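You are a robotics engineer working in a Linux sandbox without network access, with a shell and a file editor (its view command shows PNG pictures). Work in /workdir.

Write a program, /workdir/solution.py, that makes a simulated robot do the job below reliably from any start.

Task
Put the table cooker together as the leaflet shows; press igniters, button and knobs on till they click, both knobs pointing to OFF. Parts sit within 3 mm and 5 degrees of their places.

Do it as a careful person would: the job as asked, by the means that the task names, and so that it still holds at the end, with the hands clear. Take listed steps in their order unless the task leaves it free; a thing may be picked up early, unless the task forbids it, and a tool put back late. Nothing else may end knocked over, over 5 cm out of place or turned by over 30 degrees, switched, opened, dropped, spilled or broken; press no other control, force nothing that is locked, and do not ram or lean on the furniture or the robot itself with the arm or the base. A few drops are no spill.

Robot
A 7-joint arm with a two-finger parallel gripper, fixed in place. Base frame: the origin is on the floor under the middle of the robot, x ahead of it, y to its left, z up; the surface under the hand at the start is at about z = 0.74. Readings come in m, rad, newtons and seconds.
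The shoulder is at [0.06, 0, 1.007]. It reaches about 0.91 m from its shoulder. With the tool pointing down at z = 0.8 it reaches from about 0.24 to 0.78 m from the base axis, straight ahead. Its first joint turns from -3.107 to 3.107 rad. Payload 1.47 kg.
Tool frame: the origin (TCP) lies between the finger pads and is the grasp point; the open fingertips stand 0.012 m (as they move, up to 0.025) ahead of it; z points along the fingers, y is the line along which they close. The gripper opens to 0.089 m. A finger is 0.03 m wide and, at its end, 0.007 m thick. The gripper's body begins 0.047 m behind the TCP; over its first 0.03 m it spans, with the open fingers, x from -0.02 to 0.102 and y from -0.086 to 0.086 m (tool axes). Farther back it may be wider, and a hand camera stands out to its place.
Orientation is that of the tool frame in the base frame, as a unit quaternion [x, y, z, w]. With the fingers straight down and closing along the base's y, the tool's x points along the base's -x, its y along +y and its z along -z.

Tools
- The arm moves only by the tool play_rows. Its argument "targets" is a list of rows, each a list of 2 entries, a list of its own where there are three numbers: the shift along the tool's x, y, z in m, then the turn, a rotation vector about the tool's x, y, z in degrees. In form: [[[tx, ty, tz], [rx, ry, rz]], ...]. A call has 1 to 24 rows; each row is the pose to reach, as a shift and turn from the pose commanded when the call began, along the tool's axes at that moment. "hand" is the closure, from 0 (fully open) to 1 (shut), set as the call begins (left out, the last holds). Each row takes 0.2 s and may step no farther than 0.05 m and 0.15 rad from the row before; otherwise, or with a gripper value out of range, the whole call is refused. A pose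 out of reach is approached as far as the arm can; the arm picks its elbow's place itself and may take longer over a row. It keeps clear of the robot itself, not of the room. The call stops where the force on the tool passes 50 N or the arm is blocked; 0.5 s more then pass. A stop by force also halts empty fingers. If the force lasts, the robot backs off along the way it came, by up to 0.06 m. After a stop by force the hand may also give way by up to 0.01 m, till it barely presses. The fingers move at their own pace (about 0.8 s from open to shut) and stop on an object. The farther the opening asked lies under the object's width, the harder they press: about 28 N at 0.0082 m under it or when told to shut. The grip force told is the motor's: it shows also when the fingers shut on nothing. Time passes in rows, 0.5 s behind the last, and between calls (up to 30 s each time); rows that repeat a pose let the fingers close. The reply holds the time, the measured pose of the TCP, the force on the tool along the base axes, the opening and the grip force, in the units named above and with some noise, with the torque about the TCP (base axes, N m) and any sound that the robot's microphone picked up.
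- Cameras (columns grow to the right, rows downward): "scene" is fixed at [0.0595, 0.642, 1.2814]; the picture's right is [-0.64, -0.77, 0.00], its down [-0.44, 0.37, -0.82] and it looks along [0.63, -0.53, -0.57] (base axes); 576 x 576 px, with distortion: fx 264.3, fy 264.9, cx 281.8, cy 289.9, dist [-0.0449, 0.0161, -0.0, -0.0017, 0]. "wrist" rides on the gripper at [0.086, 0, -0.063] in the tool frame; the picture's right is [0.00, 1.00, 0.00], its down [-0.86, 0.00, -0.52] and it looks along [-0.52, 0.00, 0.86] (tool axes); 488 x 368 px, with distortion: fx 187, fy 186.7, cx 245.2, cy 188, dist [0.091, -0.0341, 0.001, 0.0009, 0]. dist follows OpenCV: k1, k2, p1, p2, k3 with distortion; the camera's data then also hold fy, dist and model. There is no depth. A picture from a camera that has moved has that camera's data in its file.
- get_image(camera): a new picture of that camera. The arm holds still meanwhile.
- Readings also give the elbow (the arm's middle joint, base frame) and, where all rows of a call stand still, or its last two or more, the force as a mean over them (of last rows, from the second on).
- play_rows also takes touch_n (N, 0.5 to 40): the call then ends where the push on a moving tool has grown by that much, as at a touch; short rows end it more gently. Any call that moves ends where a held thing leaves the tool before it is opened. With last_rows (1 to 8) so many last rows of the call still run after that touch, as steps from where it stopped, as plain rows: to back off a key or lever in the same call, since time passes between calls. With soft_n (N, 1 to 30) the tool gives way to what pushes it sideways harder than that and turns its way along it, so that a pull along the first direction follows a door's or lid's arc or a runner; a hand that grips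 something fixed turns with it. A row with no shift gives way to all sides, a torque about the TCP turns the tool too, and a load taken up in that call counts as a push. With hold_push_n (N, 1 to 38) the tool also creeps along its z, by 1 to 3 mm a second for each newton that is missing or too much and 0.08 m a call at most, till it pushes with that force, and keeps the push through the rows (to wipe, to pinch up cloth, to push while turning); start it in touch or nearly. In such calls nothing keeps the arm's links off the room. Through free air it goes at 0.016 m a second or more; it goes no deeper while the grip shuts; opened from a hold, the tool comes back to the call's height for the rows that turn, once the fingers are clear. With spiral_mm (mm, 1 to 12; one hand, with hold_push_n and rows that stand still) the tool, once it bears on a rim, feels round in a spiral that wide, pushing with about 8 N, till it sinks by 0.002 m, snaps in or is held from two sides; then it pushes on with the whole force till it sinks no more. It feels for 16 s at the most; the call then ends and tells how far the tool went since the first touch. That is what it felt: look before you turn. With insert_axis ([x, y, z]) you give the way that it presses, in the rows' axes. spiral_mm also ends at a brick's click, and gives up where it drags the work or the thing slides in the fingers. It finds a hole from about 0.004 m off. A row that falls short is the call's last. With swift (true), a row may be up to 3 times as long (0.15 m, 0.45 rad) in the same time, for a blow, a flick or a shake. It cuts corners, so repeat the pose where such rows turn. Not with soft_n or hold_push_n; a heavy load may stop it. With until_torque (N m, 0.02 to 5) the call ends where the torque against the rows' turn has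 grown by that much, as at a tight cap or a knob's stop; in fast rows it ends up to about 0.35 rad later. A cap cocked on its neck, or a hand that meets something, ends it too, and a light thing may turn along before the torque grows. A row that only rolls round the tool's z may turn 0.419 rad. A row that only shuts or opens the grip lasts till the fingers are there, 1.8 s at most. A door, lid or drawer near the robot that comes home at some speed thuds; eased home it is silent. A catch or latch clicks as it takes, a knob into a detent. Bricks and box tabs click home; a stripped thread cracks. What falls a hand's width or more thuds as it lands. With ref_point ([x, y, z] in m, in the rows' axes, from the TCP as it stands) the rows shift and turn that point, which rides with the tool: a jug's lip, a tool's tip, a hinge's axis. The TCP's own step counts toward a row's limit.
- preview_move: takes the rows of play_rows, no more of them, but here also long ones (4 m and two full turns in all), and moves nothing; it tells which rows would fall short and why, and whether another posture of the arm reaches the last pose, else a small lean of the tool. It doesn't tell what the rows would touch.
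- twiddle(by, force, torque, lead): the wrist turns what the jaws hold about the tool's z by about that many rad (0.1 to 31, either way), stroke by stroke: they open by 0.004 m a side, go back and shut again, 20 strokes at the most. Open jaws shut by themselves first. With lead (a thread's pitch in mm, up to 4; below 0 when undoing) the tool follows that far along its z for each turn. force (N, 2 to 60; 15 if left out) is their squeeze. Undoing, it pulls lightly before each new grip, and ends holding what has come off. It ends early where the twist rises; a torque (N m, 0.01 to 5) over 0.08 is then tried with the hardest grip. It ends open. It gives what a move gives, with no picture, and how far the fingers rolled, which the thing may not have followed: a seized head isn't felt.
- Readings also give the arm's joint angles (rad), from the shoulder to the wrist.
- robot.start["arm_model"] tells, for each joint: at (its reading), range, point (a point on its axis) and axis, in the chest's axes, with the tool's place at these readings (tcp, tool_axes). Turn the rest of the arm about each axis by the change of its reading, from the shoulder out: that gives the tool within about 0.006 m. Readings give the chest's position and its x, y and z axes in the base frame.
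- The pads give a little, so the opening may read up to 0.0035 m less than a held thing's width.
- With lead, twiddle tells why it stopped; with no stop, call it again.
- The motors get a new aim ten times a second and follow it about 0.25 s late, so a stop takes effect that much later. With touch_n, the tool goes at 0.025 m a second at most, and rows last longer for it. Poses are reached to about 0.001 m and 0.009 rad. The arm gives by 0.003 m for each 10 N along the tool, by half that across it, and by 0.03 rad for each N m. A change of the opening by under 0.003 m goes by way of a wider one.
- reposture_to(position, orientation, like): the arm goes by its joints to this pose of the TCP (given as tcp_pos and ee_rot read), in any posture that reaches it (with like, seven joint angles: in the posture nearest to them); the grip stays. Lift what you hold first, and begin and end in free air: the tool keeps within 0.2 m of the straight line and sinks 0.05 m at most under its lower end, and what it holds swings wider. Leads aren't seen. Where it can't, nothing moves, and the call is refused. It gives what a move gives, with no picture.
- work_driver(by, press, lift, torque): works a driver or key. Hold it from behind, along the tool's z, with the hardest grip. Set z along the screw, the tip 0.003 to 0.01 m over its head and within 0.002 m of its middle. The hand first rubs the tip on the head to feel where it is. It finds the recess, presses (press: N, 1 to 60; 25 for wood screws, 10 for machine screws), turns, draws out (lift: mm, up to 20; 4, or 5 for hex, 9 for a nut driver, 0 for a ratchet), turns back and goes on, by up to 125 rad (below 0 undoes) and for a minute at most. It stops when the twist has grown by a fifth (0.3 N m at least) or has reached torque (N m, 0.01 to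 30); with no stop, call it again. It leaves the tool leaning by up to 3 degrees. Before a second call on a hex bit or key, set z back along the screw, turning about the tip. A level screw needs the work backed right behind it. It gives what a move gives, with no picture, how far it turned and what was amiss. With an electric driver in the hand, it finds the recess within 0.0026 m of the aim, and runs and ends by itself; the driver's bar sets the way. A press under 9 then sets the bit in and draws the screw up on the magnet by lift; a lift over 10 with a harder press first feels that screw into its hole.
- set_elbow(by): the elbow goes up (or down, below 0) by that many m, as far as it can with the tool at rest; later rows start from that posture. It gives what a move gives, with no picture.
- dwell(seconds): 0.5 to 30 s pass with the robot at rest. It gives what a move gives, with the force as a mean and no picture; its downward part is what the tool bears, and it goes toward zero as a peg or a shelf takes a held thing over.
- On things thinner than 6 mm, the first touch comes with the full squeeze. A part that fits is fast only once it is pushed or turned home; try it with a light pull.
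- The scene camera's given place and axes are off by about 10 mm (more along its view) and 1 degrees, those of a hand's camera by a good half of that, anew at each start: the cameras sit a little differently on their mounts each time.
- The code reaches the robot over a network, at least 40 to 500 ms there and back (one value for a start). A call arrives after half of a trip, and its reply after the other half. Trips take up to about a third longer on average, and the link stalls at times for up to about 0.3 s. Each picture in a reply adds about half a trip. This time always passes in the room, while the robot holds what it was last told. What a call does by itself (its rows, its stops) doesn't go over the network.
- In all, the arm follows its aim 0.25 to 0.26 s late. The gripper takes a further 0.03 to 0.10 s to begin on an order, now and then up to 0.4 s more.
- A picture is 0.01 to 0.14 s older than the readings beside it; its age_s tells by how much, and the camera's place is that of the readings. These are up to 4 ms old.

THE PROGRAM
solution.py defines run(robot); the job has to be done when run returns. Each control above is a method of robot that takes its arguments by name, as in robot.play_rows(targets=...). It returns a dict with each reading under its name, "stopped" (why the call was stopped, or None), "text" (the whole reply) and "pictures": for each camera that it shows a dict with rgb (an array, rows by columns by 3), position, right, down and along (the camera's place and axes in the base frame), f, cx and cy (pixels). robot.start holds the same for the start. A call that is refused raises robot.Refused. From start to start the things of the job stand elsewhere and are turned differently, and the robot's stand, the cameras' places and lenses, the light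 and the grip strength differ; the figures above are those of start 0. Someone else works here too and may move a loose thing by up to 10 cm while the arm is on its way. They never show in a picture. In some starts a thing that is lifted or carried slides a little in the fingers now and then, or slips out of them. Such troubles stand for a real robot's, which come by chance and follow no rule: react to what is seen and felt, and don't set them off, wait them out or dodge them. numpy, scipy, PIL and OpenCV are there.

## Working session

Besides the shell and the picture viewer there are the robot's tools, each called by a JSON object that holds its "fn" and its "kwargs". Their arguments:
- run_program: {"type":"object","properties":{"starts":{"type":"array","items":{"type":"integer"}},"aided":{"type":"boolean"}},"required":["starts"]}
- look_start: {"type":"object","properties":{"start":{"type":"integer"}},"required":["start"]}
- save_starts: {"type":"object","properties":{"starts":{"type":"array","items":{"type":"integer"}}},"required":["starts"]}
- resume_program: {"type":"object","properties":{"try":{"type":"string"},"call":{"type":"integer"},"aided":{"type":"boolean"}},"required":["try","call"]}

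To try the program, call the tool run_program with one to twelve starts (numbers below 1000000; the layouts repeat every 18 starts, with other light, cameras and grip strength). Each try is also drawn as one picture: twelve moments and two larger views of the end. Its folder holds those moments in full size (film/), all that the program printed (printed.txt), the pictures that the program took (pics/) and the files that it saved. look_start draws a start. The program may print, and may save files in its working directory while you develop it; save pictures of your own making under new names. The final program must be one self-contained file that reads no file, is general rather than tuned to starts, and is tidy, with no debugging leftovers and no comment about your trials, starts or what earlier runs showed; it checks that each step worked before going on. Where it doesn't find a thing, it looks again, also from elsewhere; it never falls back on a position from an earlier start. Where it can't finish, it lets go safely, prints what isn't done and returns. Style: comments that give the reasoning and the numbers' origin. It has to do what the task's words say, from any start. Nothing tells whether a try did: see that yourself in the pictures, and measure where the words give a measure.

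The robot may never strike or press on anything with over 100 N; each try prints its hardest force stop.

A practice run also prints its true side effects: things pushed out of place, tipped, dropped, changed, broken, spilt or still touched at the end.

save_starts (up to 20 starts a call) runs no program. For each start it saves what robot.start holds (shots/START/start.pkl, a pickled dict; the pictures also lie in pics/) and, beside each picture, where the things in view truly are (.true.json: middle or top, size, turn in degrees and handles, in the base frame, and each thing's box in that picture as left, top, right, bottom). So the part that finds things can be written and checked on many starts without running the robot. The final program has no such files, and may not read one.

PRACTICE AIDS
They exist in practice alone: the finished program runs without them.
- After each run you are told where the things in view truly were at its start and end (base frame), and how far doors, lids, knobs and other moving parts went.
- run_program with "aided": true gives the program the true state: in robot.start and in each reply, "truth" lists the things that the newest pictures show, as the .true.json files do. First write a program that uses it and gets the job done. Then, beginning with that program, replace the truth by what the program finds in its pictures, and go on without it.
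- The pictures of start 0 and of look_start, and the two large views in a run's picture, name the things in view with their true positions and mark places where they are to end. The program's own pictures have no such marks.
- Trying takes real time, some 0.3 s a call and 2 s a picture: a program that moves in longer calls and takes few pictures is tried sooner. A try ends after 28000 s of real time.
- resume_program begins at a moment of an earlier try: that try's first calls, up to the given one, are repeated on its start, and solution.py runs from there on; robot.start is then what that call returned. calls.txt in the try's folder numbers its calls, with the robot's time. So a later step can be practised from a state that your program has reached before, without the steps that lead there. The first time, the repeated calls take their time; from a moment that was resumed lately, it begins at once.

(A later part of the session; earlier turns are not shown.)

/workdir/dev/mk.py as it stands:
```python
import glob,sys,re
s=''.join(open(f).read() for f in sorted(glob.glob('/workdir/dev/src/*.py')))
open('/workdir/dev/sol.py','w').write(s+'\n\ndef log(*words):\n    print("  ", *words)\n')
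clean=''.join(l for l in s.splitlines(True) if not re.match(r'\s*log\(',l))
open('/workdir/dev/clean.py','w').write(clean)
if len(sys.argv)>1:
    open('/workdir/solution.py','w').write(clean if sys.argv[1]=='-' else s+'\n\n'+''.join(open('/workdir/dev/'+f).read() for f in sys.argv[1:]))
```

```bash
cd /workdir/dev; sed -n 1520,1895p clean.py
```

```text
            total += sign * line_contrast(pose(z * MM * UP) + arc, 2 * MM * pose.axis, [view])
    return total


def roughness(line, view):
    """How far the brightness at each of a line of points, about 1 mm apart, is from that of its neighbours."""
    shades = sample(view.shades, view.project(line))[:, 0]
    return np.abs(shades - ndimage.gaussian_filter1d(shades, 2))


def port_contrast(kind, pose, views):
    """How much rougher a flame crown's rim shows near its top, where the ports are cut, than near its foot."""
    total = 0.0
    for view in views:
        arc = kind.barrel.r1 * level(heading(pose.local(view.camera.p)) + spread(-0.7, 0.7, 0.04))
        for sign, z in ((1, 9.3), (-1, 2.6)):
            total += sign * roughness(pose(arc + z * MM * UP), view).mean() * view.sees(pose(arc)).min()
    return total


def other_face_up(kind, pose, views, table, screens):
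    """Whether a disc that lies flat is the other way up than this pose has it."""
    if kind in CAPS:  # its 7 mm spigot points up only if there is not half that room under it
        middle = pose(8.7 * MM * UP)
        room = middle[2] - 1.7 * MM - table.heights(middle[None], [table.cooker])[0]
        return (room < 3.5 * MM and abs(pose.axis[2]) > np.cos(8 * DEG)) != pose.inverted
    # From within 0.21 m, the ports make a crown's top ten times as rough near its rim as near its bore.
    z = 0 if pose.inverted else kind.shape.height
    rim, bore = (pose(circle(r, z, MM)[0]) for r in (kind.barrel.r1 - 2 * MM, kind.barrel.r0 + 3.5 * MM))
    excess = [np.median(roughness(rim, view)) - 3.5 * np.median(roughness(bore, view)) for view in views
              if norm(view.camera.p - pose.p) < 0.21 and view.sees(rim, screens).mean() > 0.8]
    return bool(excess) and (sum(excess) > 0) == pose.inverted


def perched(part, screens):
    """Whether it would lie on top of a small loose part, from where it would have slid off."""
    return any(isinstance(other, Part) and other.kind.small and not other.seat and other.score > SURE
               and norm((part.middle - other.middle)[:2]) < other.shape.radius for other in screens)


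def sightings(kinds, views, table, area, screens, spare=3, fallen=False):
    """Likely parts of these kinds on the area's grid, the best first.  None of them run into each other.
    They stand on the table or on a board; if fallen, they may lie on anything and in any way."""
    points = area.reshape(-1, 3)
    vacant = np.arange(len(points))
    if not fallen:
        vacant = vacant[np.all([body.shape.distance(body.pose.local(points)) > 0.003 for body in table.fixtures], 0)]
    tops = np.column_stack([points[:, :2], table.heights(points, [table.cooker]) + 0.015])
    keys = np.floor(points[vacant, :2] / 0.06) @ [1, 100]
    tiles = [vacant[keys == key] for key in np.unique(keys)]
    tiles = [(members, best_views(views, tops[members].mean(0), table.fixtures, 2 + fallen)) for members in tiles]
    found = []
    for kind in kinds:
        peaks = []
        for origins, axes in fallen_poses(kind, area, table, screens) if fallen else [table.resting(points, kind.foot)]:
            scores = edge_map(kind, origins, axes, [tile for tile in tiles if tile[1]], table)
            best = (scores == ndimage.maximum_filter(scores.reshape(area.shape[:2]), 7).ravel()) & (scores > 0.12)
            peaks += zip(scores[best], origins[best], axes[best])
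        # The kinds come by size.  What clearly is a larger part is not searched for smaller ones.
        taken = screens + [part for part in found if part.score > 0.4 and part.shape.radius > 1.5 * kind.shape.radius]
        hopefuls = []
        for score, origin, axis in sorted(peaks, key=lambda peak: -peak[0]):
            part = Part(kind, Pose(origin, align(UP, axis)))
            if len(hopefuls) == (40 if fallen else 20):
                break
            if not (perched(part, screens) if fallen else any(map(part.overlaps, taken))):
                part.views = best_views(views, part.middle, table.fixtures, 4)
                if part.views:
                    part.score = score * colour_match(kind, part.pose, part.views, table, screens) ** 0.5
                    hopefuls.append(part)
        for part in sorted(hopefuls, key=lambda part: -part.score)[:kind.count + spare]:
            if kind.period:
                turns = turns_about(part.pose.axis, kind.period / 2 / DEG, 4 if kind is SUPPORT else 12)
                part.pose = best_match(kind.shape, part.pose, part.views, grid(2 * MM, 2 * MM, MM), turns, screens)[0]
            elif not fallen:  # more views than a tile's two place it better
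                part.pose = best_match(kind.shape, part.pose, part.views, grid(5 * MM, 5 * MM, MM))[0]
            found.append(fit_part(kind, part.pose, part.views, table, screens))
    chosen = []
    for part in sorted(found, key=lambda part: -part.score):
        if part.score > PLAUSIBLE and not any(part.overlaps(other) for other in ([] if fallen else screens) + chosen):
            chosen.append(part)
    return chosen


# ------------------------------------------------------------- choosing a grip

HALF_FINGER, LEAST_PAD = 0.015, 2.5 * MM      # a spot lies at least so far within the pads
APPROACH_GAP, RELEASE_GAP = 5.5 * MM, 3 * MM  # between each open pad and the part
HOVER = 0.055                                 # from here the camera sees the part in the middle of its picture
TIGHT, ROOMY = 1.1 * MM, 4 * MM               # the hand is placed to about 1 mm
HALT_DROPS = 0, 1.5 * MM                      # a part that falls no farther stays upright
LEANS = np.array([0, 10, -10, 20, -20, 30, -30, 40, -40, 48, -48, 56, -56, 64, -64]) * DEG


class Grip:
    """The tool's pose on a part (tool, in the part's frame), with the spot that the pads close on.
    The grips of one family differ only by a turn that leaves the part looking the same."""

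    def __init__(self, tool, spot, width, cost=0.0, family=None, gap=APPROACH_GAP):
        self.tool, self.spot, self.width, self.cost, self.family = tool, spot, width, cost, family or self
        self.part, self.ready = tool.inverse(), self.opening(gap)
        self.margin = TIGHT if gap == APPROACH_GAP else 0  # a last resort goes by touch

    def opening(self, gap):
        return min(self.width + 2 * gap, OPEN)

    def seen_along(self, mount):
        """The hand camera's line of sight to the spot, in tool axes."""
        return unit(self.part(self.spot) - mount.camera.p)

    def slid(self, x):
        """This grip after the part has shifted by x[:3] and turned about the spot by x[3:], in tool axes."""
        spot = Pose(self.part(self.spot))
        return Grip((spot.varied(x) @ spot.inverse() @ self.part).inverse(), self.spot, self.width)


def pad_depth(lean, aside, depth):
    """How far behind the fingers' end a spot lies that is by aside off their middle, toward their lower
    corner, and by depth over that corner."""
    return (depth - (HALF_FINGER - aside) * abs(np.sin(lean))) / np.cos(lean)


def pinch_pose(spot, closing, lean, aside, on_pad, width):
    """The tool that closes on the spot along the heading closing, leaned about that line."""
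    R = hand_down(closing + np.pi / 2, lean * level(closing + np.pi))
    return Pose(spot - R @ [aside * np.sign(lean), 0, fingertip(width) - on_pad], R)


def standing_grips(part):
    for pinch, lean in itertools.product(part.kind.pinches, LEANS):
        aside = min(0.02 * abs(np.sin(lean)), 9 * MM)
        for closing, (rank, depth), flip in itertools.product(pinch.headings, enumerate(pinch.depths),
                                                              (0, np.pi) if pinch.spot[:2].any() else (0,)):
            spot, on_pad = spin(closing) @ pinch.spot, pad_depth(lean, aside, depth)
            if on_pad >= LEAST_PAD:
                family = pinch, lean, depth, flip, closing if part.kind is KNOB else 0
                yield Grip(pinch_pose(spot, closing + flip, lean, aside, on_pad, pinch.width), spot, pinch.width,
                           pinch.cost + 1.2 * abs(lean) + 0.1 * rank, family)


def lying_grips(part):
    """Grips across a part that lies on its side, with the fingers' corners at least 1.4 mm over the ground."""
    barrel, along = part.kind.barrel, heading(part.pose.axis)
    for lean, side, aside, up in itertools.product(LEANS, SIDES, np.array([-8, 0, 8, 12.3]) * MM, (0.79, 0.65, 0.48)):
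        spot = (barrel.z0 + up * (barrel.z1 - barrel.z0)) * UP
        on_pad = min(pad_depth(lean, aside, barrel.r1 - 1.4 * MM), 7 * MM)
        if on_pad >= LEAST_PAD and (lean or not aside):
            tool = pinch_pose(part.pose(spot), along + side * np.pi / 2, lean, aside, on_pad, 2 * barrel.r1)
            yield Grip(part.pose.inverse() @ tool, spot, 2 * barrel.r1, 0.5 * abs(lean) + 20 * abs(aside) + 1.4 * up)


def end_grips(part):
    """Grips on the top and the foot of a tipped part: a disc by its upper edge, any other on its axis."""
    kind, barrel, highest = part.kind, part.kind.barrel, heading(part.pose.R[2])
    low, high, off = (barrel.z0, barrel.z1, barrel.r1 - 4 * MM) if kind.disc else (0, kind.shape.height, 0)
    high = max(high, low + 6 * MM)  # between the pads a cap is this thick, more than its rim looks
    for side, swing, on_pad in itertools.product(SIDES, LEANS[:9], (5 * MM, 3 * MM)):
        out = level(highest + swing)
        spot, R = off * out + (low + high) / 2 * UP, np.column_stack([np.cross(side * UP, -out), side * UP, -out])
        yield Grip(Pose(spot + (fingertip(high - low) - on_pad) * out, R), spot, high - low,
                   0.5 * abs(swing) - 50 * on_pad + (0.3 if kind.disc else 2.5))


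def inverted_grips(part):
    """Grips across the foot of a part that stands on its head; they lean far enough to lay it on its side."""
    foot, spot, over = part.shape.solids[0], 1.5 * MM * UP, Pose(R=align(UP, -UP))
    for lean, aside, closing in itertools.product(LEANS[5:], np.array([-8, -4, 0, 4, 8, 12]) * MM, ALL_ROUND):
        on_pad = min(pad_depth(lean, aside, foot.z1 - 2.8 * MM), 6 * MM)
        if on_pad >= LEAST_PAD:
            tool = over @ pinch_pose(over(spot), closing, lean, aside, on_pad, 2 * foot.r1)
            yield Grip(tool, spot, 2 * foot.r1, 0.5 * abs(lean) + 20 * abs(aside), (lean, aside))


def usual_grips(part):
    if part.pose.inverted:
        yield from inverted_grips(part)
        return
    yield from lying_grips(part) if part.pose.lying else standing_grips(part)
    if part.pose.lying or part.kind.disc and part.pose.tilt > 35 * DEG:
        yield from end_grips(part)


def cramped_grips(part):
    """The usual grips with the fingers barely open, and with the part near either side of the pads."""
    for grip, shift in itertools.product(usual_grips(part), np.array([0, 4, -4, 8, -8, 12, -12]) * MM):
        tool, family = grip.tool @ Pose([shift, 0, 0]), (grip.family, shift)
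        if abs(tool.local(grip.spot)[0]) <= HALF_FINGER - LEAST_PAD:
            for gap, cost in ((3 * MM, 0), (MM, 0.5)):
                yield Grip(tool, grip.spot, grip.width, grip.cost + cost + 20 * abs(shift), family, gap)


def rising(tool):
    """The way up that keeps a part between the pads."""
    return unit(UP - tool.R[:, 1] * tool.R[2, 1])


class Plan:
    """A grip and where it takes the part: to goal, or by drop over it if the fingers have no room there."""

    def __init__(self, grip, goal, drop):
        self.grip, self.goal, self.drop = grip, goal, drop


class Planner:
    def __init__(self, mover):
        self.mover, self.arm, self.table = mover, mover.arm, mover.table

    def posture_cost(self, tool):
        """The camera is best kept off the robot's side, where the last joint runs out, and the arm well
        away from its full stretch and from singular postures, which a strong lean leads through."""
        lean = angle_between(tool.axis, -UP)
        if lean > 66 * DEG or not (self.mover.reaches(tool) and self.mover.reaches(tool.raised(HOVER))):
            return np.inf
        roll, spare, agility = abs(self.arm.roll(tool)), self.arm.spare_reach(tool), self.arm.agility(tool)
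        return (0.04 * roll + 0.7 * max(roll - 2.2, 0) + 0.2 * lean + 1.5 * max(lean - 50 * DEG, 0)
                + 12 * max(0.03 - spare, 0) + 13 * max(2 * STIFF - agility, 0))

    def least_room(self, tool, widths, part):
        room = np.inf
        for width in widths:
            room = min(room, self.mover.room(tool, width, [part])) if room >= 0 else room
        return room

    def pick_cost(self, part, grip):
        """What the lack of room costs, around the hand at the part and on its way down, and the lack of sight."""
        tool = part.pose @ grip.tool
        room = self.least_room(tool, (grip.ready, grip.width), part)
        if room < grip.margin:
            return np.inf
        fingers = tool(hand_points(round(grip.ready / MM)))
        if any(part.clearance(fingers + height * rising(tool)) < grip.margin for height in (0, 0.006)):
            return np.inf
        for height, needed in zip((0.008, 0.025, HOVER), (TIGHT, ROOMY, 2 * ROOMY) if grip.margin else (0, 0, ROOMY)):
            if self.mover.room(tool.shifted(height * rising(tool)), grip.ready, [part]) < needed:
                return np.inf
        blind = not self.mover.in_sight(part.pose.p + 5 * MM * UP, tool.shifted(HOVER * rising(tool)))
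        return 0.1 * max(ROOMY - room, 0) / MM + 0.4 * blind + (room < TIGHT)

    def best_place(self, part, grip, goals, drops):
        """The cost of the best of the goals for this grip, the tool's pose there and the least drop that
        leaves the fingers room."""
        widths, best, compared = (grip.opening(RELEASE_GAP), grip.width), (np.inf, None, 0), 0
        tools = [goal @ grip.tool for goal in goals]
        for posture, tool in sorted(zip(map(self.posture_cost, tools), tools), key=lambda option: option[0]):
            if posture >= best[0] - 0.03 or compared > 6:
                break
            if (self.least_room(tool.raised(drops[-1]), widths, part) >= TIGHT
                    and self.mover.room(tool.raised(HOVER), widths[0], [part]) > 2 * ROOMY):
                rooms = ((self.least_room(tool.raised(drop), widths, part), drop) for drop in drops)
                room, drop = next(option for option in rooms if option[0] >= TIGHT)
                cost, compared = posture + 0.05 * (drop + max(ROOMY - room, 0)) / MM, compared + 1
                if cost < best[0]:
                    best = cost, tool, drop
        return best

    def ranked(self, part, grips, avoid):
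        """The grips that the arm can reach, each with a first cost, the cheapest first.  Grips like those to
        avoid cost more, and one that has failed twice on the same spot is left out."""
        options = []
        for grip in grips:
            tool = part.pose @ grip.tool
            tried = [other for other in avoid if angle_between(tool.R[:, 0], other.R[:, 0]) < 20 * DEG]
            if sum(apart(tool, other) < 0.015 for other in tried) < 2:
                options.append((grip.cost + self.posture_cost(tool) + 0.5 * len(tried), grip))
        return sorted((option for option in options if option[0] < np.inf), key=lambda option: option[0])

    def plan(self, part, options, pick_cost, goals, drops):
        """The cheapest of the options that takes the part to one of the goals, or None.  The search ends
        where no further grip can do clearly better."""
        places, best = {}, (np.inf, None)
        for cost, grip in options:
            least = min([place[0] for place in places.values()], default=0)
            if cost + (least if best[1] else 0) >= best[0] - 0.05:
                break
            if cost + places.get(grip.family, [0])[0] < best[0]:
                cost += pick_cost(part, grip)
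                if cost < best[0]:
                    if grip.family not in places:
                        places[grip.family] = self.best_place(part, grip, goals, drops)
                    more, tool, drop = places[grip.family]
                    if cost + more < best[0]:
                        best = cost + more, Plan(grip, tool @ grip.part, drop)
        return best[1]

    def targets(self, part, seat):
        """Where a part may be taken, the better places first: the goals, the drops and whether that is its seat.
        A part that has fallen over is first stood up and measured anew."""
        if not (part.pose.lying or part.pose.inverted):
            # A part that is let go early must already be 3 mm deep in its hole.
            drops = [0] if seat.clicks else spread(0, min(seat.entry - 3 * MM, 8 * MM), MM)
            yield [self.table.cooker.pose @ Pose(seat.pose.p, spin(yaw)) for yaw in seat.yaws], drops, True
        for goals in self.halts(part, self.free_spots(part, 4)):
            yield goals, HALT_DROPS, False

    def free_spots(self, part, count, reach=0.45):
        """Flat, empty places on the boards or beside the cooker, about so far from the shoulder."""
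        points = self.table.cooker.pose(grid(0.15, 0.42, 0.02).reshape(-1, 3) - [0.02, 0, COOKER_HEIGHT])
        origins, axes = self.table.resting(points, part.shape.radius + 0.015)
        rims = np.min([self.table.resting(points + 0.03 * level(a), MM)[0][:, 2] for a in QUARTERS], 0)
        spots = []
        for origin in origins[(axes[:, 2] > 0.9999) & (rims > origins[:, 2] - MM)]:
            room = min(body.clearance(origin[None] + 0.01 * UP, 0.2) for body in self.table.screens(part))
            if room > part.shape.radius + 0.012:
                spots.append((abs(norm((origin - self.arm.shoulder)[:2]) - reach) - 2 * min(room, 0.11), origin))
        chosen = []
        for _, origin in sorted(spots, key=lambda spot: spot[0]):
            if len(chosen) < count and all(norm(origin - other) > 0.05 for other in chosen):
                chosen.append(origin)
        return chosen

    def ledges(self, part):
        """Places along the sides of the cooker's top, where the corner of a leaning finger can hang over."""
        spots = [self.table.cooker.pose(np.array([x, side * (0.164 - part.kind.foot), 0]))
                 for x in (-0.08, -0.05) for side in SIDES]
        return [spot for spot in spots if self.table.clearance(spot[None] + 0.025 * UP, [part]) > 0.02]

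    def halts(self, part, spots):
        """Sets of poses on free places, the better ones first: upright; so steep that the part still falls on its
        foot; or on its side with its top toward the robot, so that a hand that leans outward can stand it up."""
        shape, along = part.shape, heading(part.pose.axis)

        def resting(spot, tilt, yaw):
            R = spin(yaw - along) @ align(part.pose.axis, turn(tilt * level(along + np.pi / 2)) @ UP) @ part.pose.R
            lowest = min(tube.z0 * np.cos(tilt) - tube.r1 * np.sin(tilt) for tube in part.kind.round_shape.solids)
            return Pose(spot - lowest * UP - shape.height / 2 * R[:, 2] * [1, 1, 0], R)

        spots = spots + (self.ledges(part) if part.pose.lying else [])
        balance = np.arctan2(shape.radius, shape.height / 2)  # at this tilt it would balance on its rim
        if part.pose.inverted:  # one grip turns it by little more than a quarter, but about any level line
            for tilt in (0.9 * balance, np.pi / 2):
                goals = [resting(spot, tilt, yaw) for spot in spots for yaw in ALL_ROUND[::2]]
                yield [Pose(goal.p, goal.R @ spin(own)) for goal in goals for own in ALL_ROUND]
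        yield [resting(spot, 0, yaw) for spot in spots for yaw in ALL_ROUND[::2]]
        if part.pose.tilt > 35 * DEG and part.kind is not IGNITER:
            yield [resting(spot, 0.72 * balance, yaw) for spot in spots[:4] for yaw in ALL_ROUND[::2]]
        if part.pose.lying:  # the leaning hand's wrist needs room, so these places lie farther out
            goals = [resting(spot, np.pi / 2, self.arm.bearing(spot) + np.pi + yaw)
                     for spot in self.free_spots(part, 8, 0.6) for yaw in np.array([0, 40, -40]) * DEG]
            yield [goal for goal in goals if self.can_stand_up(Part(part.kind, goal))] or goals

    def can_stand_up(self, part):
        """Whether a lying part can be gripped from within 35 degrees of its top."""
        return any(angle_between(grip.tool.axis, -UP) < 35 * DEG and self.posture_cost(part.pose @ grip.tool) < 1
                   and self.pick_cost(part, grip) < 1 for grip in lying_grips(part))

    def plan_move(self, part, seat, avoid):
        """The next move for a part, and whether that takes it to its seat.  Where the leaflet leaves no
        room at all, the hand may brush the outer 12 or 24 mm of the light sheet, which then slides a little."""
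        leaflet = self.table.leaflet
        halves = (210, 198, 186) if leaflet and leaflet.clearance(part.middle[None], 0.1) < 0.1 else (210,)
        for grips, half in itertools.product((usual_grips, cramped_grips), halves):
            if leaflet:
                leaflet.shape = leaflet_shape(half)
            options, pick_cost = self.ranked(part, grips(part), avoid), lru_cache(maxsize=None)(self.pick_cost)
            for goals, drops, direct in self.targets(part, seat):
                if plan := self.plan(part, options, pick_cost, goals, drops):
                    return plan, direct
        if avoid:
            return self.plan_move(part, seat, [])
        raise Hopeless(f"there is no room to grip the {part.kind.name}")

    def put_aways(self, part, grip):
        """Plans that take a held part to a free place.  It may be about to slip out, so the near places come
        first; the last plans leave the hand turned as it is."""
        held = self.arm.pose @ grip.part
        under = np.array([*held(part.shape.height / 2 * UP)[:2], held(part.shape.surface)[:, 2].min()])
        spots = sorted(self.free_spots(part, 12), key=lambda spot: norm(spot - under)) + [self.table.cooker.pose.p]
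        for goals in itertools.chain(self.halts(part, spots[:2]), self.halts(part, self.free_spots(part, 4)),
                                     ([held.shifted(spot - under)] for spot in spots)):
            _, tool, drop = self.best_place(part, grip, goals, spread(0, 6 * MM, 2 * MM))
            if tool:
                yield Plan(grip, tool @ grip.part, drop)


# -------------------------------------------------------------------- the job
```

```bash
cd /workdir/dev; python3 mk.py -; cd ..; grep -n "log(" solution.py | grep -v "np.log"; awk 'length>120' solution.py; python3 -m pyflakes solution.py 2>&1 | head; python3 -c "import solution"; grep -nE "open\(|pickle|truth|np\.load" solution.py; md5sum solution.py
```

```text
python3.13: No module named pyflakes
9a3d5ff8347d83e18bfcfcc49c9b82aa  solution.py
```

{"fn": "run_program", "kwargs": {"starts": [216,217,218,219,220,221,222,223,224]}}

```text
start 216: the program ran to its end; ended at 713 s after 407 calls; force stops 0; side effects: none; picture: runs/037_start216/film.png
truly, at the start (base frame, m): table cooker middle [0.555, 0.184, 0.774], turned -90.0 degrees; drip ring middle [0.637, 0.599, 0.754], turned 127.0 degrees; large burner body middle [0.753, 0.441, 0.753], turned 37.0 degrees; large flame crown middle [0.51, 0.428, 0.754], turned 52.0 degrees; large flame cap middle [0.369, 0.232, 0.746], turned 174.0 degrees; pan support middle [0.463, 0.567, 0.769], turned 97.0 degrees; drip ring middle [0.711, -0.159, 0.754], turned 173.0 degrees; small burner body middle [0.485, -0.141, 0.761], turned -30.0 degrees; small flame crown middle [0.365, -0.075, 0.753], turned 0.0 degrees; small flame cap middle [0.482, -0.033, 0.754], turned -180.0 degrees; pan support middle [0.495, -0.275, 0.765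], turned 151.0 degrees; igniter middle [0.36, 0.165, 0.75], turned 179.0 degrees; gas knob middle [0.357, 0.407, 0.759], turned 166.0 degrees; igniter middle [0.406, 0.119, 0.75], turned -65.0 degrees; gas knob middle [0.359, 0.02, 0.751], turned 146.0 degrees; spark button middle [0.373, 0.091, 0.747], turned 6.0 degrees
truly, at the end (base frame, m): table cooker middle [0.555, 0.184, 0.774], turned -90.0 degrees; drip ring middle [0.569, 0.269, 0.795], turned 111.0 degrees; large burner body middle [0.57, 0.27, 0.799], turned 22.0 degrees; large flame crown middle [0.571, 0.269, 0.814], turned 38.0 degrees; large flame cap middle [0.571, 0.269, 0.82], turned 173.0 degrees; pan support middle [0.57, 0.27, 0.813], turned 0.0 degrees; drip ring middle [0.569, 0.099, 0.795], turned -172.0 degrees; small burner body middle [0.57, 0.099, 0.799], turned 0.0 degrees; small flame crown middle [0.57, 0.099, 0.814], turned 14.0 degrees; small flame cap middle [0.57, 0.099, 0.82], turned -90.0 degrees; pan support middle [0.569, 0.099, 0.813], turned -180.0 degrees; gas knob middle [0.466, 0.269, 0.811], turned -90.0 degrees; igniter middle [0.541, 0.269, 0.797], turned -80.0 degrees; gas knob middle [0.466, 0.099, 0.811], turned -90.0 degrees; spark button middle [0.466, 0.184, 0.808], turned 6.0 degrees; table cooker leaflet middle [0.838, 0.17, 0.873], turned -90.0 degrees
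The cooker is assembled.

start 217: the program ran to its end; ended at 623 s after 406 calls; force stops 0; side effects: none; picture: runs/037_start217/film.png
truly, at the start (base frame, m): table cooker middle [0.455, 0.034, 0.774], turned -90.0 degrees; drip ring middle [0.54, 0.399, 0.754], turned -90.0 degrees; large burner body middle [0.505, 0.282, 0.761], turned 83.0 degrees; large flame crown middle [0.671, 0.39, 0.746], turned -124.0 degrees; large flame cap middle [0.417, 0.264, 0.754], turned -90.0 degrees; pan support middle [0.338, 0.464, 0.765], turned -22.0 degrees; drip ring middle [0.622, -0.334, 0.754], turned -125.0 degrees; small burner body middle [0.689, -0.217, 0.753], turned 68.0 degrees; small flame crown middle [0.466, -0.209, 0.754], turned 35.0 degrees; small flame cap middle [0.497, -0.387, 0.754], turned -56.0 degrees; pan support middle [0.328, -0.405, 0.765], turned -82.0 degrees; igniter middle [0.257, 0.171, 0.75], turned -17.0 degrees; gas knob middle [0.264, 0.218, 0.757], turned -130.0 degrees; igniter middle [0.243, -0.182, 0.75], turned 13.0 degrees; gas knob middle [0.282, -0.091, 0.751], turned -115.0 degrees; spark button middle [0.298, 0.078, 0.747], turned -173.0 degrees
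truly, at the end (base frame, m): table cooker middle [0.455, 0.034, 0.774], turned -90.0 degrees; drip ring middle [0.471, 0.119, 0.795], turned -120.0 degrees; large burner body middle [0.47, 0.119, 0.799], turned 66.0 degrees; large flame crown middle [0.471, 0.12, 0.814], turned -140.0 degrees; large flame cap middle [0.47, 0.119, 0.82], turned -120.0 degrees; pan support middle [0.47, 0.12, 0.813], turned -90.0 degrees; drip ring middle [0.47, -0.051, 0.795], turned -95.0 degrees; small burner body middle [0.469, -0.051, 0.799], turned 149.0 degrees; small flame crown middle [0.469, -0.051, 0.814], turned 74.0 degrees; small flame cap middle [0.47, -0.051, 0.82], turned -9.0 degrees; pan support middle [0.47, -0.051, 0.813], turned 0.0 degrees; igniter middle [0.441, 0.119, 0.797], turned -63.0 degrees; gas knob middle [0.366, 0.119, 0.811], turned -90.0 degrees; igniter middle [0.441, -0.051, 0.797], turned 59.0 degrees; gas knob middle [0.365, -0.051, 0.811], turned -90.0 degrees; spark button middle [0.366, 0.034, 0.808], turned -172.0 degrees
left gas knob: there is no clear way for the arm
left gas knob: there is no clear way for the arm
The cooker is assembled.

start 218: the program ran to its end; ended at 584 s after 415 calls; force stops 0; side effects: none; picture: runs/037_start218/film.png
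truly, at the start (base frame, m): table cooker middle [0.455, 0.134, 0.774], turned -90.0 degrees; drip ring middle [0.565, 0.591, 0.753], turned 148.0 degrees; large burner body middle [0.52, 0.439, 0.761], turned 94.0 degrees; large flame crown middle [0.722, 0.377, 0.746], turned -92.0 degrees; large flame cap middle [0.444, 0.397, 0.754], turned -36.0 degrees; pan support middle [0.333, 0.553, 0.769], turned 21.0 degrees; drip ring middle [0.596, -0.221, 0.754], turned -127.0 degrees; small burner body middle [0.379, -0.081, 0.761], turned 158.0 degrees; small flame crown middle [0.286, 0.212, 0.746], turned 95.0 degrees; small flame cap middle [0.286, -0.023, 0.746], turned 126.0 degrees; pan support middle [0.405, -0.267, 0.769], turned 71.0 degrees; igniter middle [0.378, 0.386, 0.758], turned 86.0 degrees; gas knob middle [0.248, 0.405, 0.751], turned 81.0 degrees; igniter middle [0.408, -0.145, 0.758], turned -113.0 degrees; gas knob middle [0.271, 0.085, 0.751], turned -160.0 degrees; spark button middle [0.484, -0.119, 0.755], turned 100.0 degrees
truly, at the end (base frame, m): table cooker middle [0.455, 0.134, 0.774], turned -90.0 degrees; drip ring middle [0.469, 0.049, 0.795], turned 58.0 degrees; large burner body middle [0.47, 0.219, 0.799], turned 78.0 degrees; large flame crown middle [0.47, 0.22, 0.814], turned -61.0 degrees; large flame cap middle [0.47, 0.22, 0.82], turned -52.0 degrees; pan support middle [0.471, 0.22, 0.813], turned 0.0 degrees; drip ring middle [0.47, 0.22, 0.795], turned -81.0 degrees; small burner body middle [0.47, 0.049, 0.799], turned 173.0 degrees; small flame crown middle [0.47, 0.049, 0.814], turned 80.0 degrees; small flame cap middle [0.469, 0.049, 0.82], turned 53.0 degrees; pan support middle [0.471, 0.05, 0.813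], turned 90.0 degrees; gas knob middle [0.366, 0.049, 0.811], turned -90.0 degrees; gas knob middle [0.366, 0.219, 0.811], turned -90.0 degrees; spark button middle [0.366, 0.134, 0.808], turned 145.0 degrees; table cooker leaflet middle [0.74, 0.095, 0.873], turned -87.0 degrees; yellow prep board middle [0.439, -0.185, 0.747], turned -90.0 degrees
The cooker is assembled.

start 219: the program ran to its end; ended at 676 s after 402 calls; force stops 0; side effects: none; picture: runs/037_start219/film.png
truly, at the start (base frame, m): table cooker middle [0.333, 0.381, 0.774], turned -45.0 degrees; drip ring middle [0.192, 0.73, 0.754], turned 31.0 degrees; large burner body middle [0.13, 0.353, 0.753], turned 22.0 degrees; large flame crown middle [0.139, 0.603, 0.754], turned -80.0 degrees; large flame cap middle [0.078, 0.527, 0.754], turned 71.0 degrees; pan support middle [-0.07, 0.632, 0.765], turned 28.0 degrees; drip ring middle [0.691, 0.163, 0.754], turned -90.0 degrees; small burner body middle [0.656, 0.305, 0.759], turned 92.0 degrees; small flame crown middle [0.556, 0.245, 0.754], turned 91.0 degrees; small flame cap middle [0.263, 0.202, 0.746], turned -180.0 degrees; pan support middle [0.539, 0.005, 0.765], turned -97.0 degrees; gas knob middle [0.05, 0.429, 0.759], turned 27.0 degrees; igniter middle [0.215, 0.269, 0.75], turned 164.0 degrees; gas knob middle [0.47, 0.207, 0.759], turned -82.0 degrees; spark button middle [0.329, 0.109, 0.747], turned 58.0 degrees; yellow prep board middle [0.549, 0.151, 0.747], turned -45.0 degrees
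truly, at the end (base frame, m): table cooker middle [0.378, 0.425, 0.774], turned -46.0 degrees; drip ring middle [0.329, 0.496, 0.795], turned -72.0 degrees; large burner body middle [0.329, 0.497, 0.799], turned 7.0 degrees; large flame crown middle [0.329, 0.497, 0.814], turned -76.0 degrees; large flame cap middle [0.328, 0.497, 0.82], turned 39.0 degrees; pan support middle [0.328, 0.497, 0.813], turned -46.0 degrees; drip ring middle [0.449, 0.375, 0.795], turned -60.0 degrees; small burner body middle [0.448, 0.376, 0.799], turned 90.0 degrees; small flame crown middle [0.448, 0.376, 0.814], turned 106.0 degrees; small flame cap middle [0.448, 0.376, 0.82], turned -179.0 degrees; pan support middle [0.448, 0.376, 0.813], turned -45.0 degrees; igniter middle [0.428, 0.355, 0.797], turned 142.0 degrees; gas knob middle [0.255, 0.424, 0.811], turned -46.0 degrees; gas knob middle [0.374, 0.302, 0.811], turned -45.0 degrees; spark button middle [0.315, 0.363, 0.808], turned 87.0 degrees; table cooker leaflet middle [0.52, 0.61, 0.873], turned -46.0 degrees
left igniter: the cooker was no longer where it had been seen
large flame crown: it slipped out of the fingers
The cooker is assembled.

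start 220: the program ran to its end; ended at 779 s after 468 calls; force stops 0; side effects: none; picture: runs/037_start220/film.png
truly, at the start (base frame, m): table cooker middle [0.555, 0.084, 0.774], turned -90.0 degrees; drip ring middle [0.739, 0.435, 0.752], turned 42.0 degrees; large burner body middle [0.662, 0.313, 0.761], turned 90.0 degrees; large flame crown middle [0.384, 0.077, 0.746], turned -167.0 degrees; large flame cap middle [0.517, 0.314, 0.754], turned -90.0 degrees; pan support middle [0.397, 0.52, 0.765], turned 77.0 degrees; drip ring middle [0.647, -0.367, 0.754], turned 104.0 degrees; small burner body middle [0.696, -0.258, 0.761], turned -116.0 degrees; small flame crown middle [0.596, -0.223, 0.754], turned -107.0 degrees; small flame cap middle [0.522, -0.156, 0.754], turned -61.0 degrees; pan support middle [0.461, -0.353, 0.769], turned -13.0 degrees; igniter middle [0.544, 0.48, 0.758], turned -107.0 degrees; gas knob middle [0.441, 0.29, 0.759], turned -60.0 degrees; igniter middle [0.401, -0.067, 0.75], turned 130.0 degrees; gas knob middle [0.441, -0.147, 0.759], turned -72.0 degrees; spark button middle [0.36, -0.035, 0.747], turned 160.0 degrees
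truly, at the end (base frame, m): table cooker middle [0.555, 0.084, 0.774], turned -90.0 degrees; drip ring middle [0.57, 0.0, 0.795], turned 55.0 degrees; large burner body middle [0.569, 0.169, 0.799], turned 81.0 degrees; large flame crown middle [0.569, 0.17, 0.814], turned -167.0 degrees; large flame cap middle [0.569, 0.171, 0.82], turned -120.0 degrees; pan support middle [0.57, -0.001, 0.813], turned -90.0 degrees; drip ring middle [0.57, 0.168, 0.795], turned 161.0 degrees; small burner body middle [0.57, -0.001, 0.799], turned -102.0 degrees; small flame crown middle [0.569, -0.002, 0.814], turned -77.0 degrees; small flame cap middle [0.569, -0.002, 0.82], turned -17.0 degrees; pan support middle [0.57, 0.17, 0.813], turned 0.0 degrees; igniter middle [0.541, -0.001, 0.797], turned -153.0 degrees; gas knob middle [0.466, 0.169, 0.811], turned -90.0 degrees; gas knob middle [0.466, -0.001, 0.811], turned -90.0 degrees; spark button middle [0.466, 0.084, 0.808], turned 174.0 degrees; table cooker leaflet middle [0.85, 0.118, 0.873], turned -90.0 degrees
small flame cap: it slipped out of the fingers
right pan support: it slipped out of the fingers
right pan support: it slipped out of the fingers
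The cooker is assembled.

start 221: the program ran to its end; ended at 611 s after 399 calls; force stops 0; side effects: none; picture: runs/037_start221/film.png
truly, at the start (base frame, m): table cooker middle [0.505, 0.134, 0.774], turned -90.0 degrees; drip ring middle [0.567, 0.607, 0.752], turned 164.0 degrees; large burner body middle [0.609, 0.408, 0.761], turned -60.0 degrees; large flame crown middle [0.353, 0.57, 0.754], turned -2.0 degrees; large flame cap middle [0.623, 0.485, 0.754], turned -178.0 degrees; pan support middle [0.341, 0.422, 0.769], turned -51.0 degrees; drip ring middle [0.68, -0.232, 0.753], turned 75.0 degrees; small burner body middle [0.543, -0.122, 0.761], turned 129.0 degrees; small flame crown middle [0.562, -0.29, 0.754], turned 21.0 degrees; small flame cap middle [0.467, -0.096, 0.754], turned -90.0 degrees; pan support middle [0.444, -0.314, 0.765], turned 85.0 degrees; igniter middle [0.36, 0.163, 0.75], turned 78.0 degrees; gas knob middle [0.315, 0.214, 0.751], turned 111.0 degrees; igniter middle [0.576, -0.212, 0.758], turned 57.0 degrees; gas knob middle [0.322, 0.08, 0.751], turned -127.0 degrees; spark button middle [0.357, -0.004, 0.747], turned 166.0 degrees
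truly, at the end (base frame, m): table cooker middle [0.505, 0.134, 0.774], turned -90.0 degrees; drip ring middle [0.52, 0.048, 0.795], turned 74.0 degrees; large burner body middle [0.52, 0.219, 0.799], turned -61.0 degrees; large flame crown middle [0.52, 0.219, 0.814], turned -33.0 degrees; large flame cap middle [0.52, 0.22, 0.82], turned 167.0 degrees; pan support middle [0.52, 0.218, 0.813], turned -90.0 degrees; drip ring middle [0.521, 0.219, 0.795], turned 120.0 degrees; small burner body middle [0.519, 0.049, 0.799], turned 143.0 degrees; small flame crown middle [0.519, 0.049, 0.814], turned 51.0 degrees; small flame cap middle [0.519, 0.049, 0.82], turned -75.0 degrees; pan support middle [0.52, 0.048, 0.813], turned 90.0 degrees; igniter middle [0.491, 0.219, 0.797], turned 78.0 degrees; gas knob middle [0.416, 0.219, 0.811], turned -90.0 degrees; gas knob middle [0.416, 0.049, 0.811], turned -90.0 degrees; spark button middle [0.416, 0.134, 0.808], turned -180.0 degrees; yellow prep board middle [0.495, -0.181, 0.747], turned -90.0 degrees
The cooker is assembled.

start 222: the program ran to its end; ended at 635 s after 433 calls; force stops 0; side effects: none; picture: runs/037_start222/film.png
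truly, at the start (base frame, m): table cooker middle [0.455, -0.166, 0.774], turned -90.0 degrees; drip ring middle [0.54, 0.199, 0.754], turned -90.0 degrees; large burner body middle [0.579, 0.038, 0.761], turned -87.0 degrees; large flame crown middle [0.72, 0.194, 0.746], turned -51.0 degrees; large flame cap middle [0.263, 0.069, 0.752], turned -162.0 degrees; pan support middle [0.354, 0.24, 0.769], turned 10.0 degrees; drip ring middle [0.531, -0.571, 0.754], turned 113.0 degrees; small burner body middle [0.751, -0.406, 0.753], turned -150.0 degrees; small flame crown middle [0.286, -0.27, 0.746], turned -98.0 degrees; small flame cap middle [0.272, -0.191, 0.746], turned 53.0 degrees; pan support middle [0.36, -0.531, 0.769], turned -78.0 degrees; igniter middle [0.507, 0.292, 0.745], turned -175.0 degrees; gas knob middle [0.405, 0.098, 0.759], turned -45.0 degrees; igniter middle [0.385, -0.371, 0.758], turned -7.0 degrees; gas knob middle [0.469, -0.375, 0.759], turned 151.0 degrees; spark button middle [0.409, -0.407, 0.755], turned 109.0 degrees
truly, at the end (base frame, m): table cooker middle [0.455, -0.166, 0.774], turned -90.0 degrees; drip ring middle [0.47, -0.08, 0.795], turned -120.0 degrees; large burner body middle [0.47, -0.08, 0.799], turned -101.0 degrees; large flame crown middle [0.47, -0.081, 0.814], turned 37.0 degrees; large flame cap middle [0.47, -0.081, 0.82], turned 167.0 degrees; pan support middle [0.471, -0.081, 0.813], turned 0.0 degrees; drip ring middle [0.47, -0.251, 0.795], turned -141.0 degrees; small flame crown middle [0.47, -0.251, 0.814], turned -112.0 degrees; small flame cap middle [0.47, -0.251, 0.82], turned 68.0 degrees; pan support middle [0.47, -0.251, 0.813], turned 0.0 degrees; igniter middle [0.441, -0.251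, 0.797], turned -68.0 degrees; gas knob middle [0.366, -0.081, 0.811], turned -90.0 degrees; igniter middle [0.441, -0.081, 0.797], turned 68.0 degrees; gas knob middle [0.366, -0.251, 0.811], turned -90.0 degrees; spark button middle [0.366, -0.166, 0.808], turned 126.0 degrees; yellow prep board middle [0.445, -0.481, 0.747], turned -90.0 degrees
large flame crown: the large flame crown was no longer where it had been seen
The cooker is assembled.

start 223: the program ran to its end; ended at 595 s after 359 calls; force stops 0; side effects: none; picture: runs/037_start223/film.png
truly, at the start (base frame, m): table cooker middle [0.368, 0.416, 0.774], turned -45.0 degrees; drip ring middle [0.11, 0.746, 0.754], turned -174.0 degrees; large burner body middle [0.149, 0.341, 0.753], turned 153.0 degrees; large flame crown middle [0.219, 0.621, 0.754], turned -151.0 degrees; large flame cap middle [0.117, 0.523, 0.754], turned 135.0 degrees; pan support middle [-0.02, 0.597, 0.765], turned 35.0 degrees; drip ring middle [0.745, 0.159, 0.754], turned 146.0 degrees; small burner body middle [0.721, 0.38, 0.753], turned 55.0 degrees; small flame crown middle [0.343, 0.204, 0.746], turned -125.0 degrees; small flame cap middle [0.482, 0.195, 0.754], turned 46.0 degrees; pan support middle [0.581, 0.053, 0.769], turned 67.0 degrees; igniter middle [0.099, 0.412, 0.75], turned -87.0 degrees; gas knob middle [0.065, 0.44, 0.755], turned 32.0 degrees; igniter middle [0.239, 0.301, 0.75], turned -61.0 degrees; gas knob middle [0.558, 0.296, 0.759], turned 172.0 degrees; spark button middle [0.3, 0.244, 0.747], turned 166.0 degrees
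truly, at the end (base frame, m): table cooker middle [0.368, 0.416, 0.774], turned -45.0 degrees; drip ring middle [0.319, 0.487, 0.795], turned -114.0 degrees; large burner body middle [0.319, 0.487, 0.799], turned 135.0 degrees; large flame crown middle [0.319, 0.487, 0.814], turned -166.0 degrees; large flame cap middle [0.319, 0.488, 0.82], turned 105.0 degrees; pan support middle [0.319, 0.488, 0.813], turned -45.0 degrees; drip ring middle [0.438, 0.367, 0.795], turned -124.0 degrees; small burner body middle [0.439, 0.367, 0.799], turned 70.0 degrees; small flame crown middle [0.439, 0.367, 0.814], turned -110.0 degrees; small flame cap middle [0.44, 0.367, 0.82], turned 61.0 degrees; pan support middle [0.439, 0.368, 0.813], turned 135.0 degrees; igniter middle [0.419, 0.347, 0.797], turned -117.0 degrees; gas knob middle [0.245, 0.413, 0.811], turned -45.0 degrees; gas knob middle [0.366, 0.293, 0.811], turned -45.0 degrees; spark button middle [0.305, 0.353, 0.808], turned 166.0 degrees; yellow prep board middle [0.584, 0.187, 0.747], turned -45.0 degrees
The cooker is assembled.

start 224: the program ran to its end; ended at 540 s after 382 calls; force stops 0; side effects: none; picture: runs/037_start224/film.png
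truly, at the start (base frame, m): table cooker middle [0.455, 0.134, 0.774], turned -90.0 degrees; drip ring middle [0.54, 0.499, 0.754], turned -90.0 degrees; large burner body middle [0.701, 0.423, 0.753], turned -53.0 degrees; large flame crown middle [0.503, 0.364, 0.754], turned -90.0 degrees; large flame cap middle [0.584, 0.349, 0.754], turned 88.0 degrees; pan support middle [0.336, 0.587, 0.765], turned -9.0 degrees; drip ring middle [0.588, -0.238, 0.754], turned -144.0 degrees; small burner body middle [0.534, -0.083, 0.761], turned 33.0 degrees; small flame crown middle [0.29, 0.097, 0.746], turned -152.0 degrees; small flame cap middle [0.258, -0.204, 0.747], turned -159.0 degrees; pan support middle [0.397, -0.319, 0.765], turned 95.0 degrees; igniter middle [0.291, 0.183, 0.75], turned 55.0 degrees; gas knob middle [0.297, 0.239, 0.751], turned 114.0 degrees; igniter middle [0.261, -0.139, 0.75], turned -160.0 degrees; gas knob middle [0.355, -0.107, 0.759], turned 145.0 degrees; spark button middle [0.601, -0.109, 0.755], turned 113.0 degrees
truly, at the end (base frame, m): table cooker middle [0.454, 0.134, 0.774], turned -90.0 degrees; drip ring middle [0.469, 0.219, 0.795], turned -104.0 degrees; large burner body middle [0.47, 0.219, 0.799], turned -97.0 degrees; large flame crown middle [0.469, 0.219, 0.814], turned -105.0 degrees; large flame cap middle [0.47, 0.219, 0.82], turned 86.0 degrees; pan support middle [0.47, 0.219, 0.813], turned -90.0 degrees; drip ring middle [0.469, 0.049, 0.795], turned -116.0 degrees; small burner body middle [0.47, 0.048, 0.799], turned 48.0 degrees; small flame crown middle [0.471, 0.049, 0.814], turned -166.0 degrees; small flame cap middle [0.47, 0.048, 0.82], turned -158.0 degrees; pan support middle [0.47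, 0.049, 0.813], turned -180.0 degrees; gas knob middle [0.365, 0.219, 0.811], turned -90.0 degrees; igniter middle [0.441, 0.049, 0.797], turned 170.0 degrees; gas knob middle [0.366, 0.049, 0.811], turned -90.0 degrees; spark button middle [0.365, 0.134, 0.808], turned 157.0 degrees; table cooker leaflet middle [0.742, 0.127, 0.873], turned -88.0 degrees
The cooker is assembled.
```

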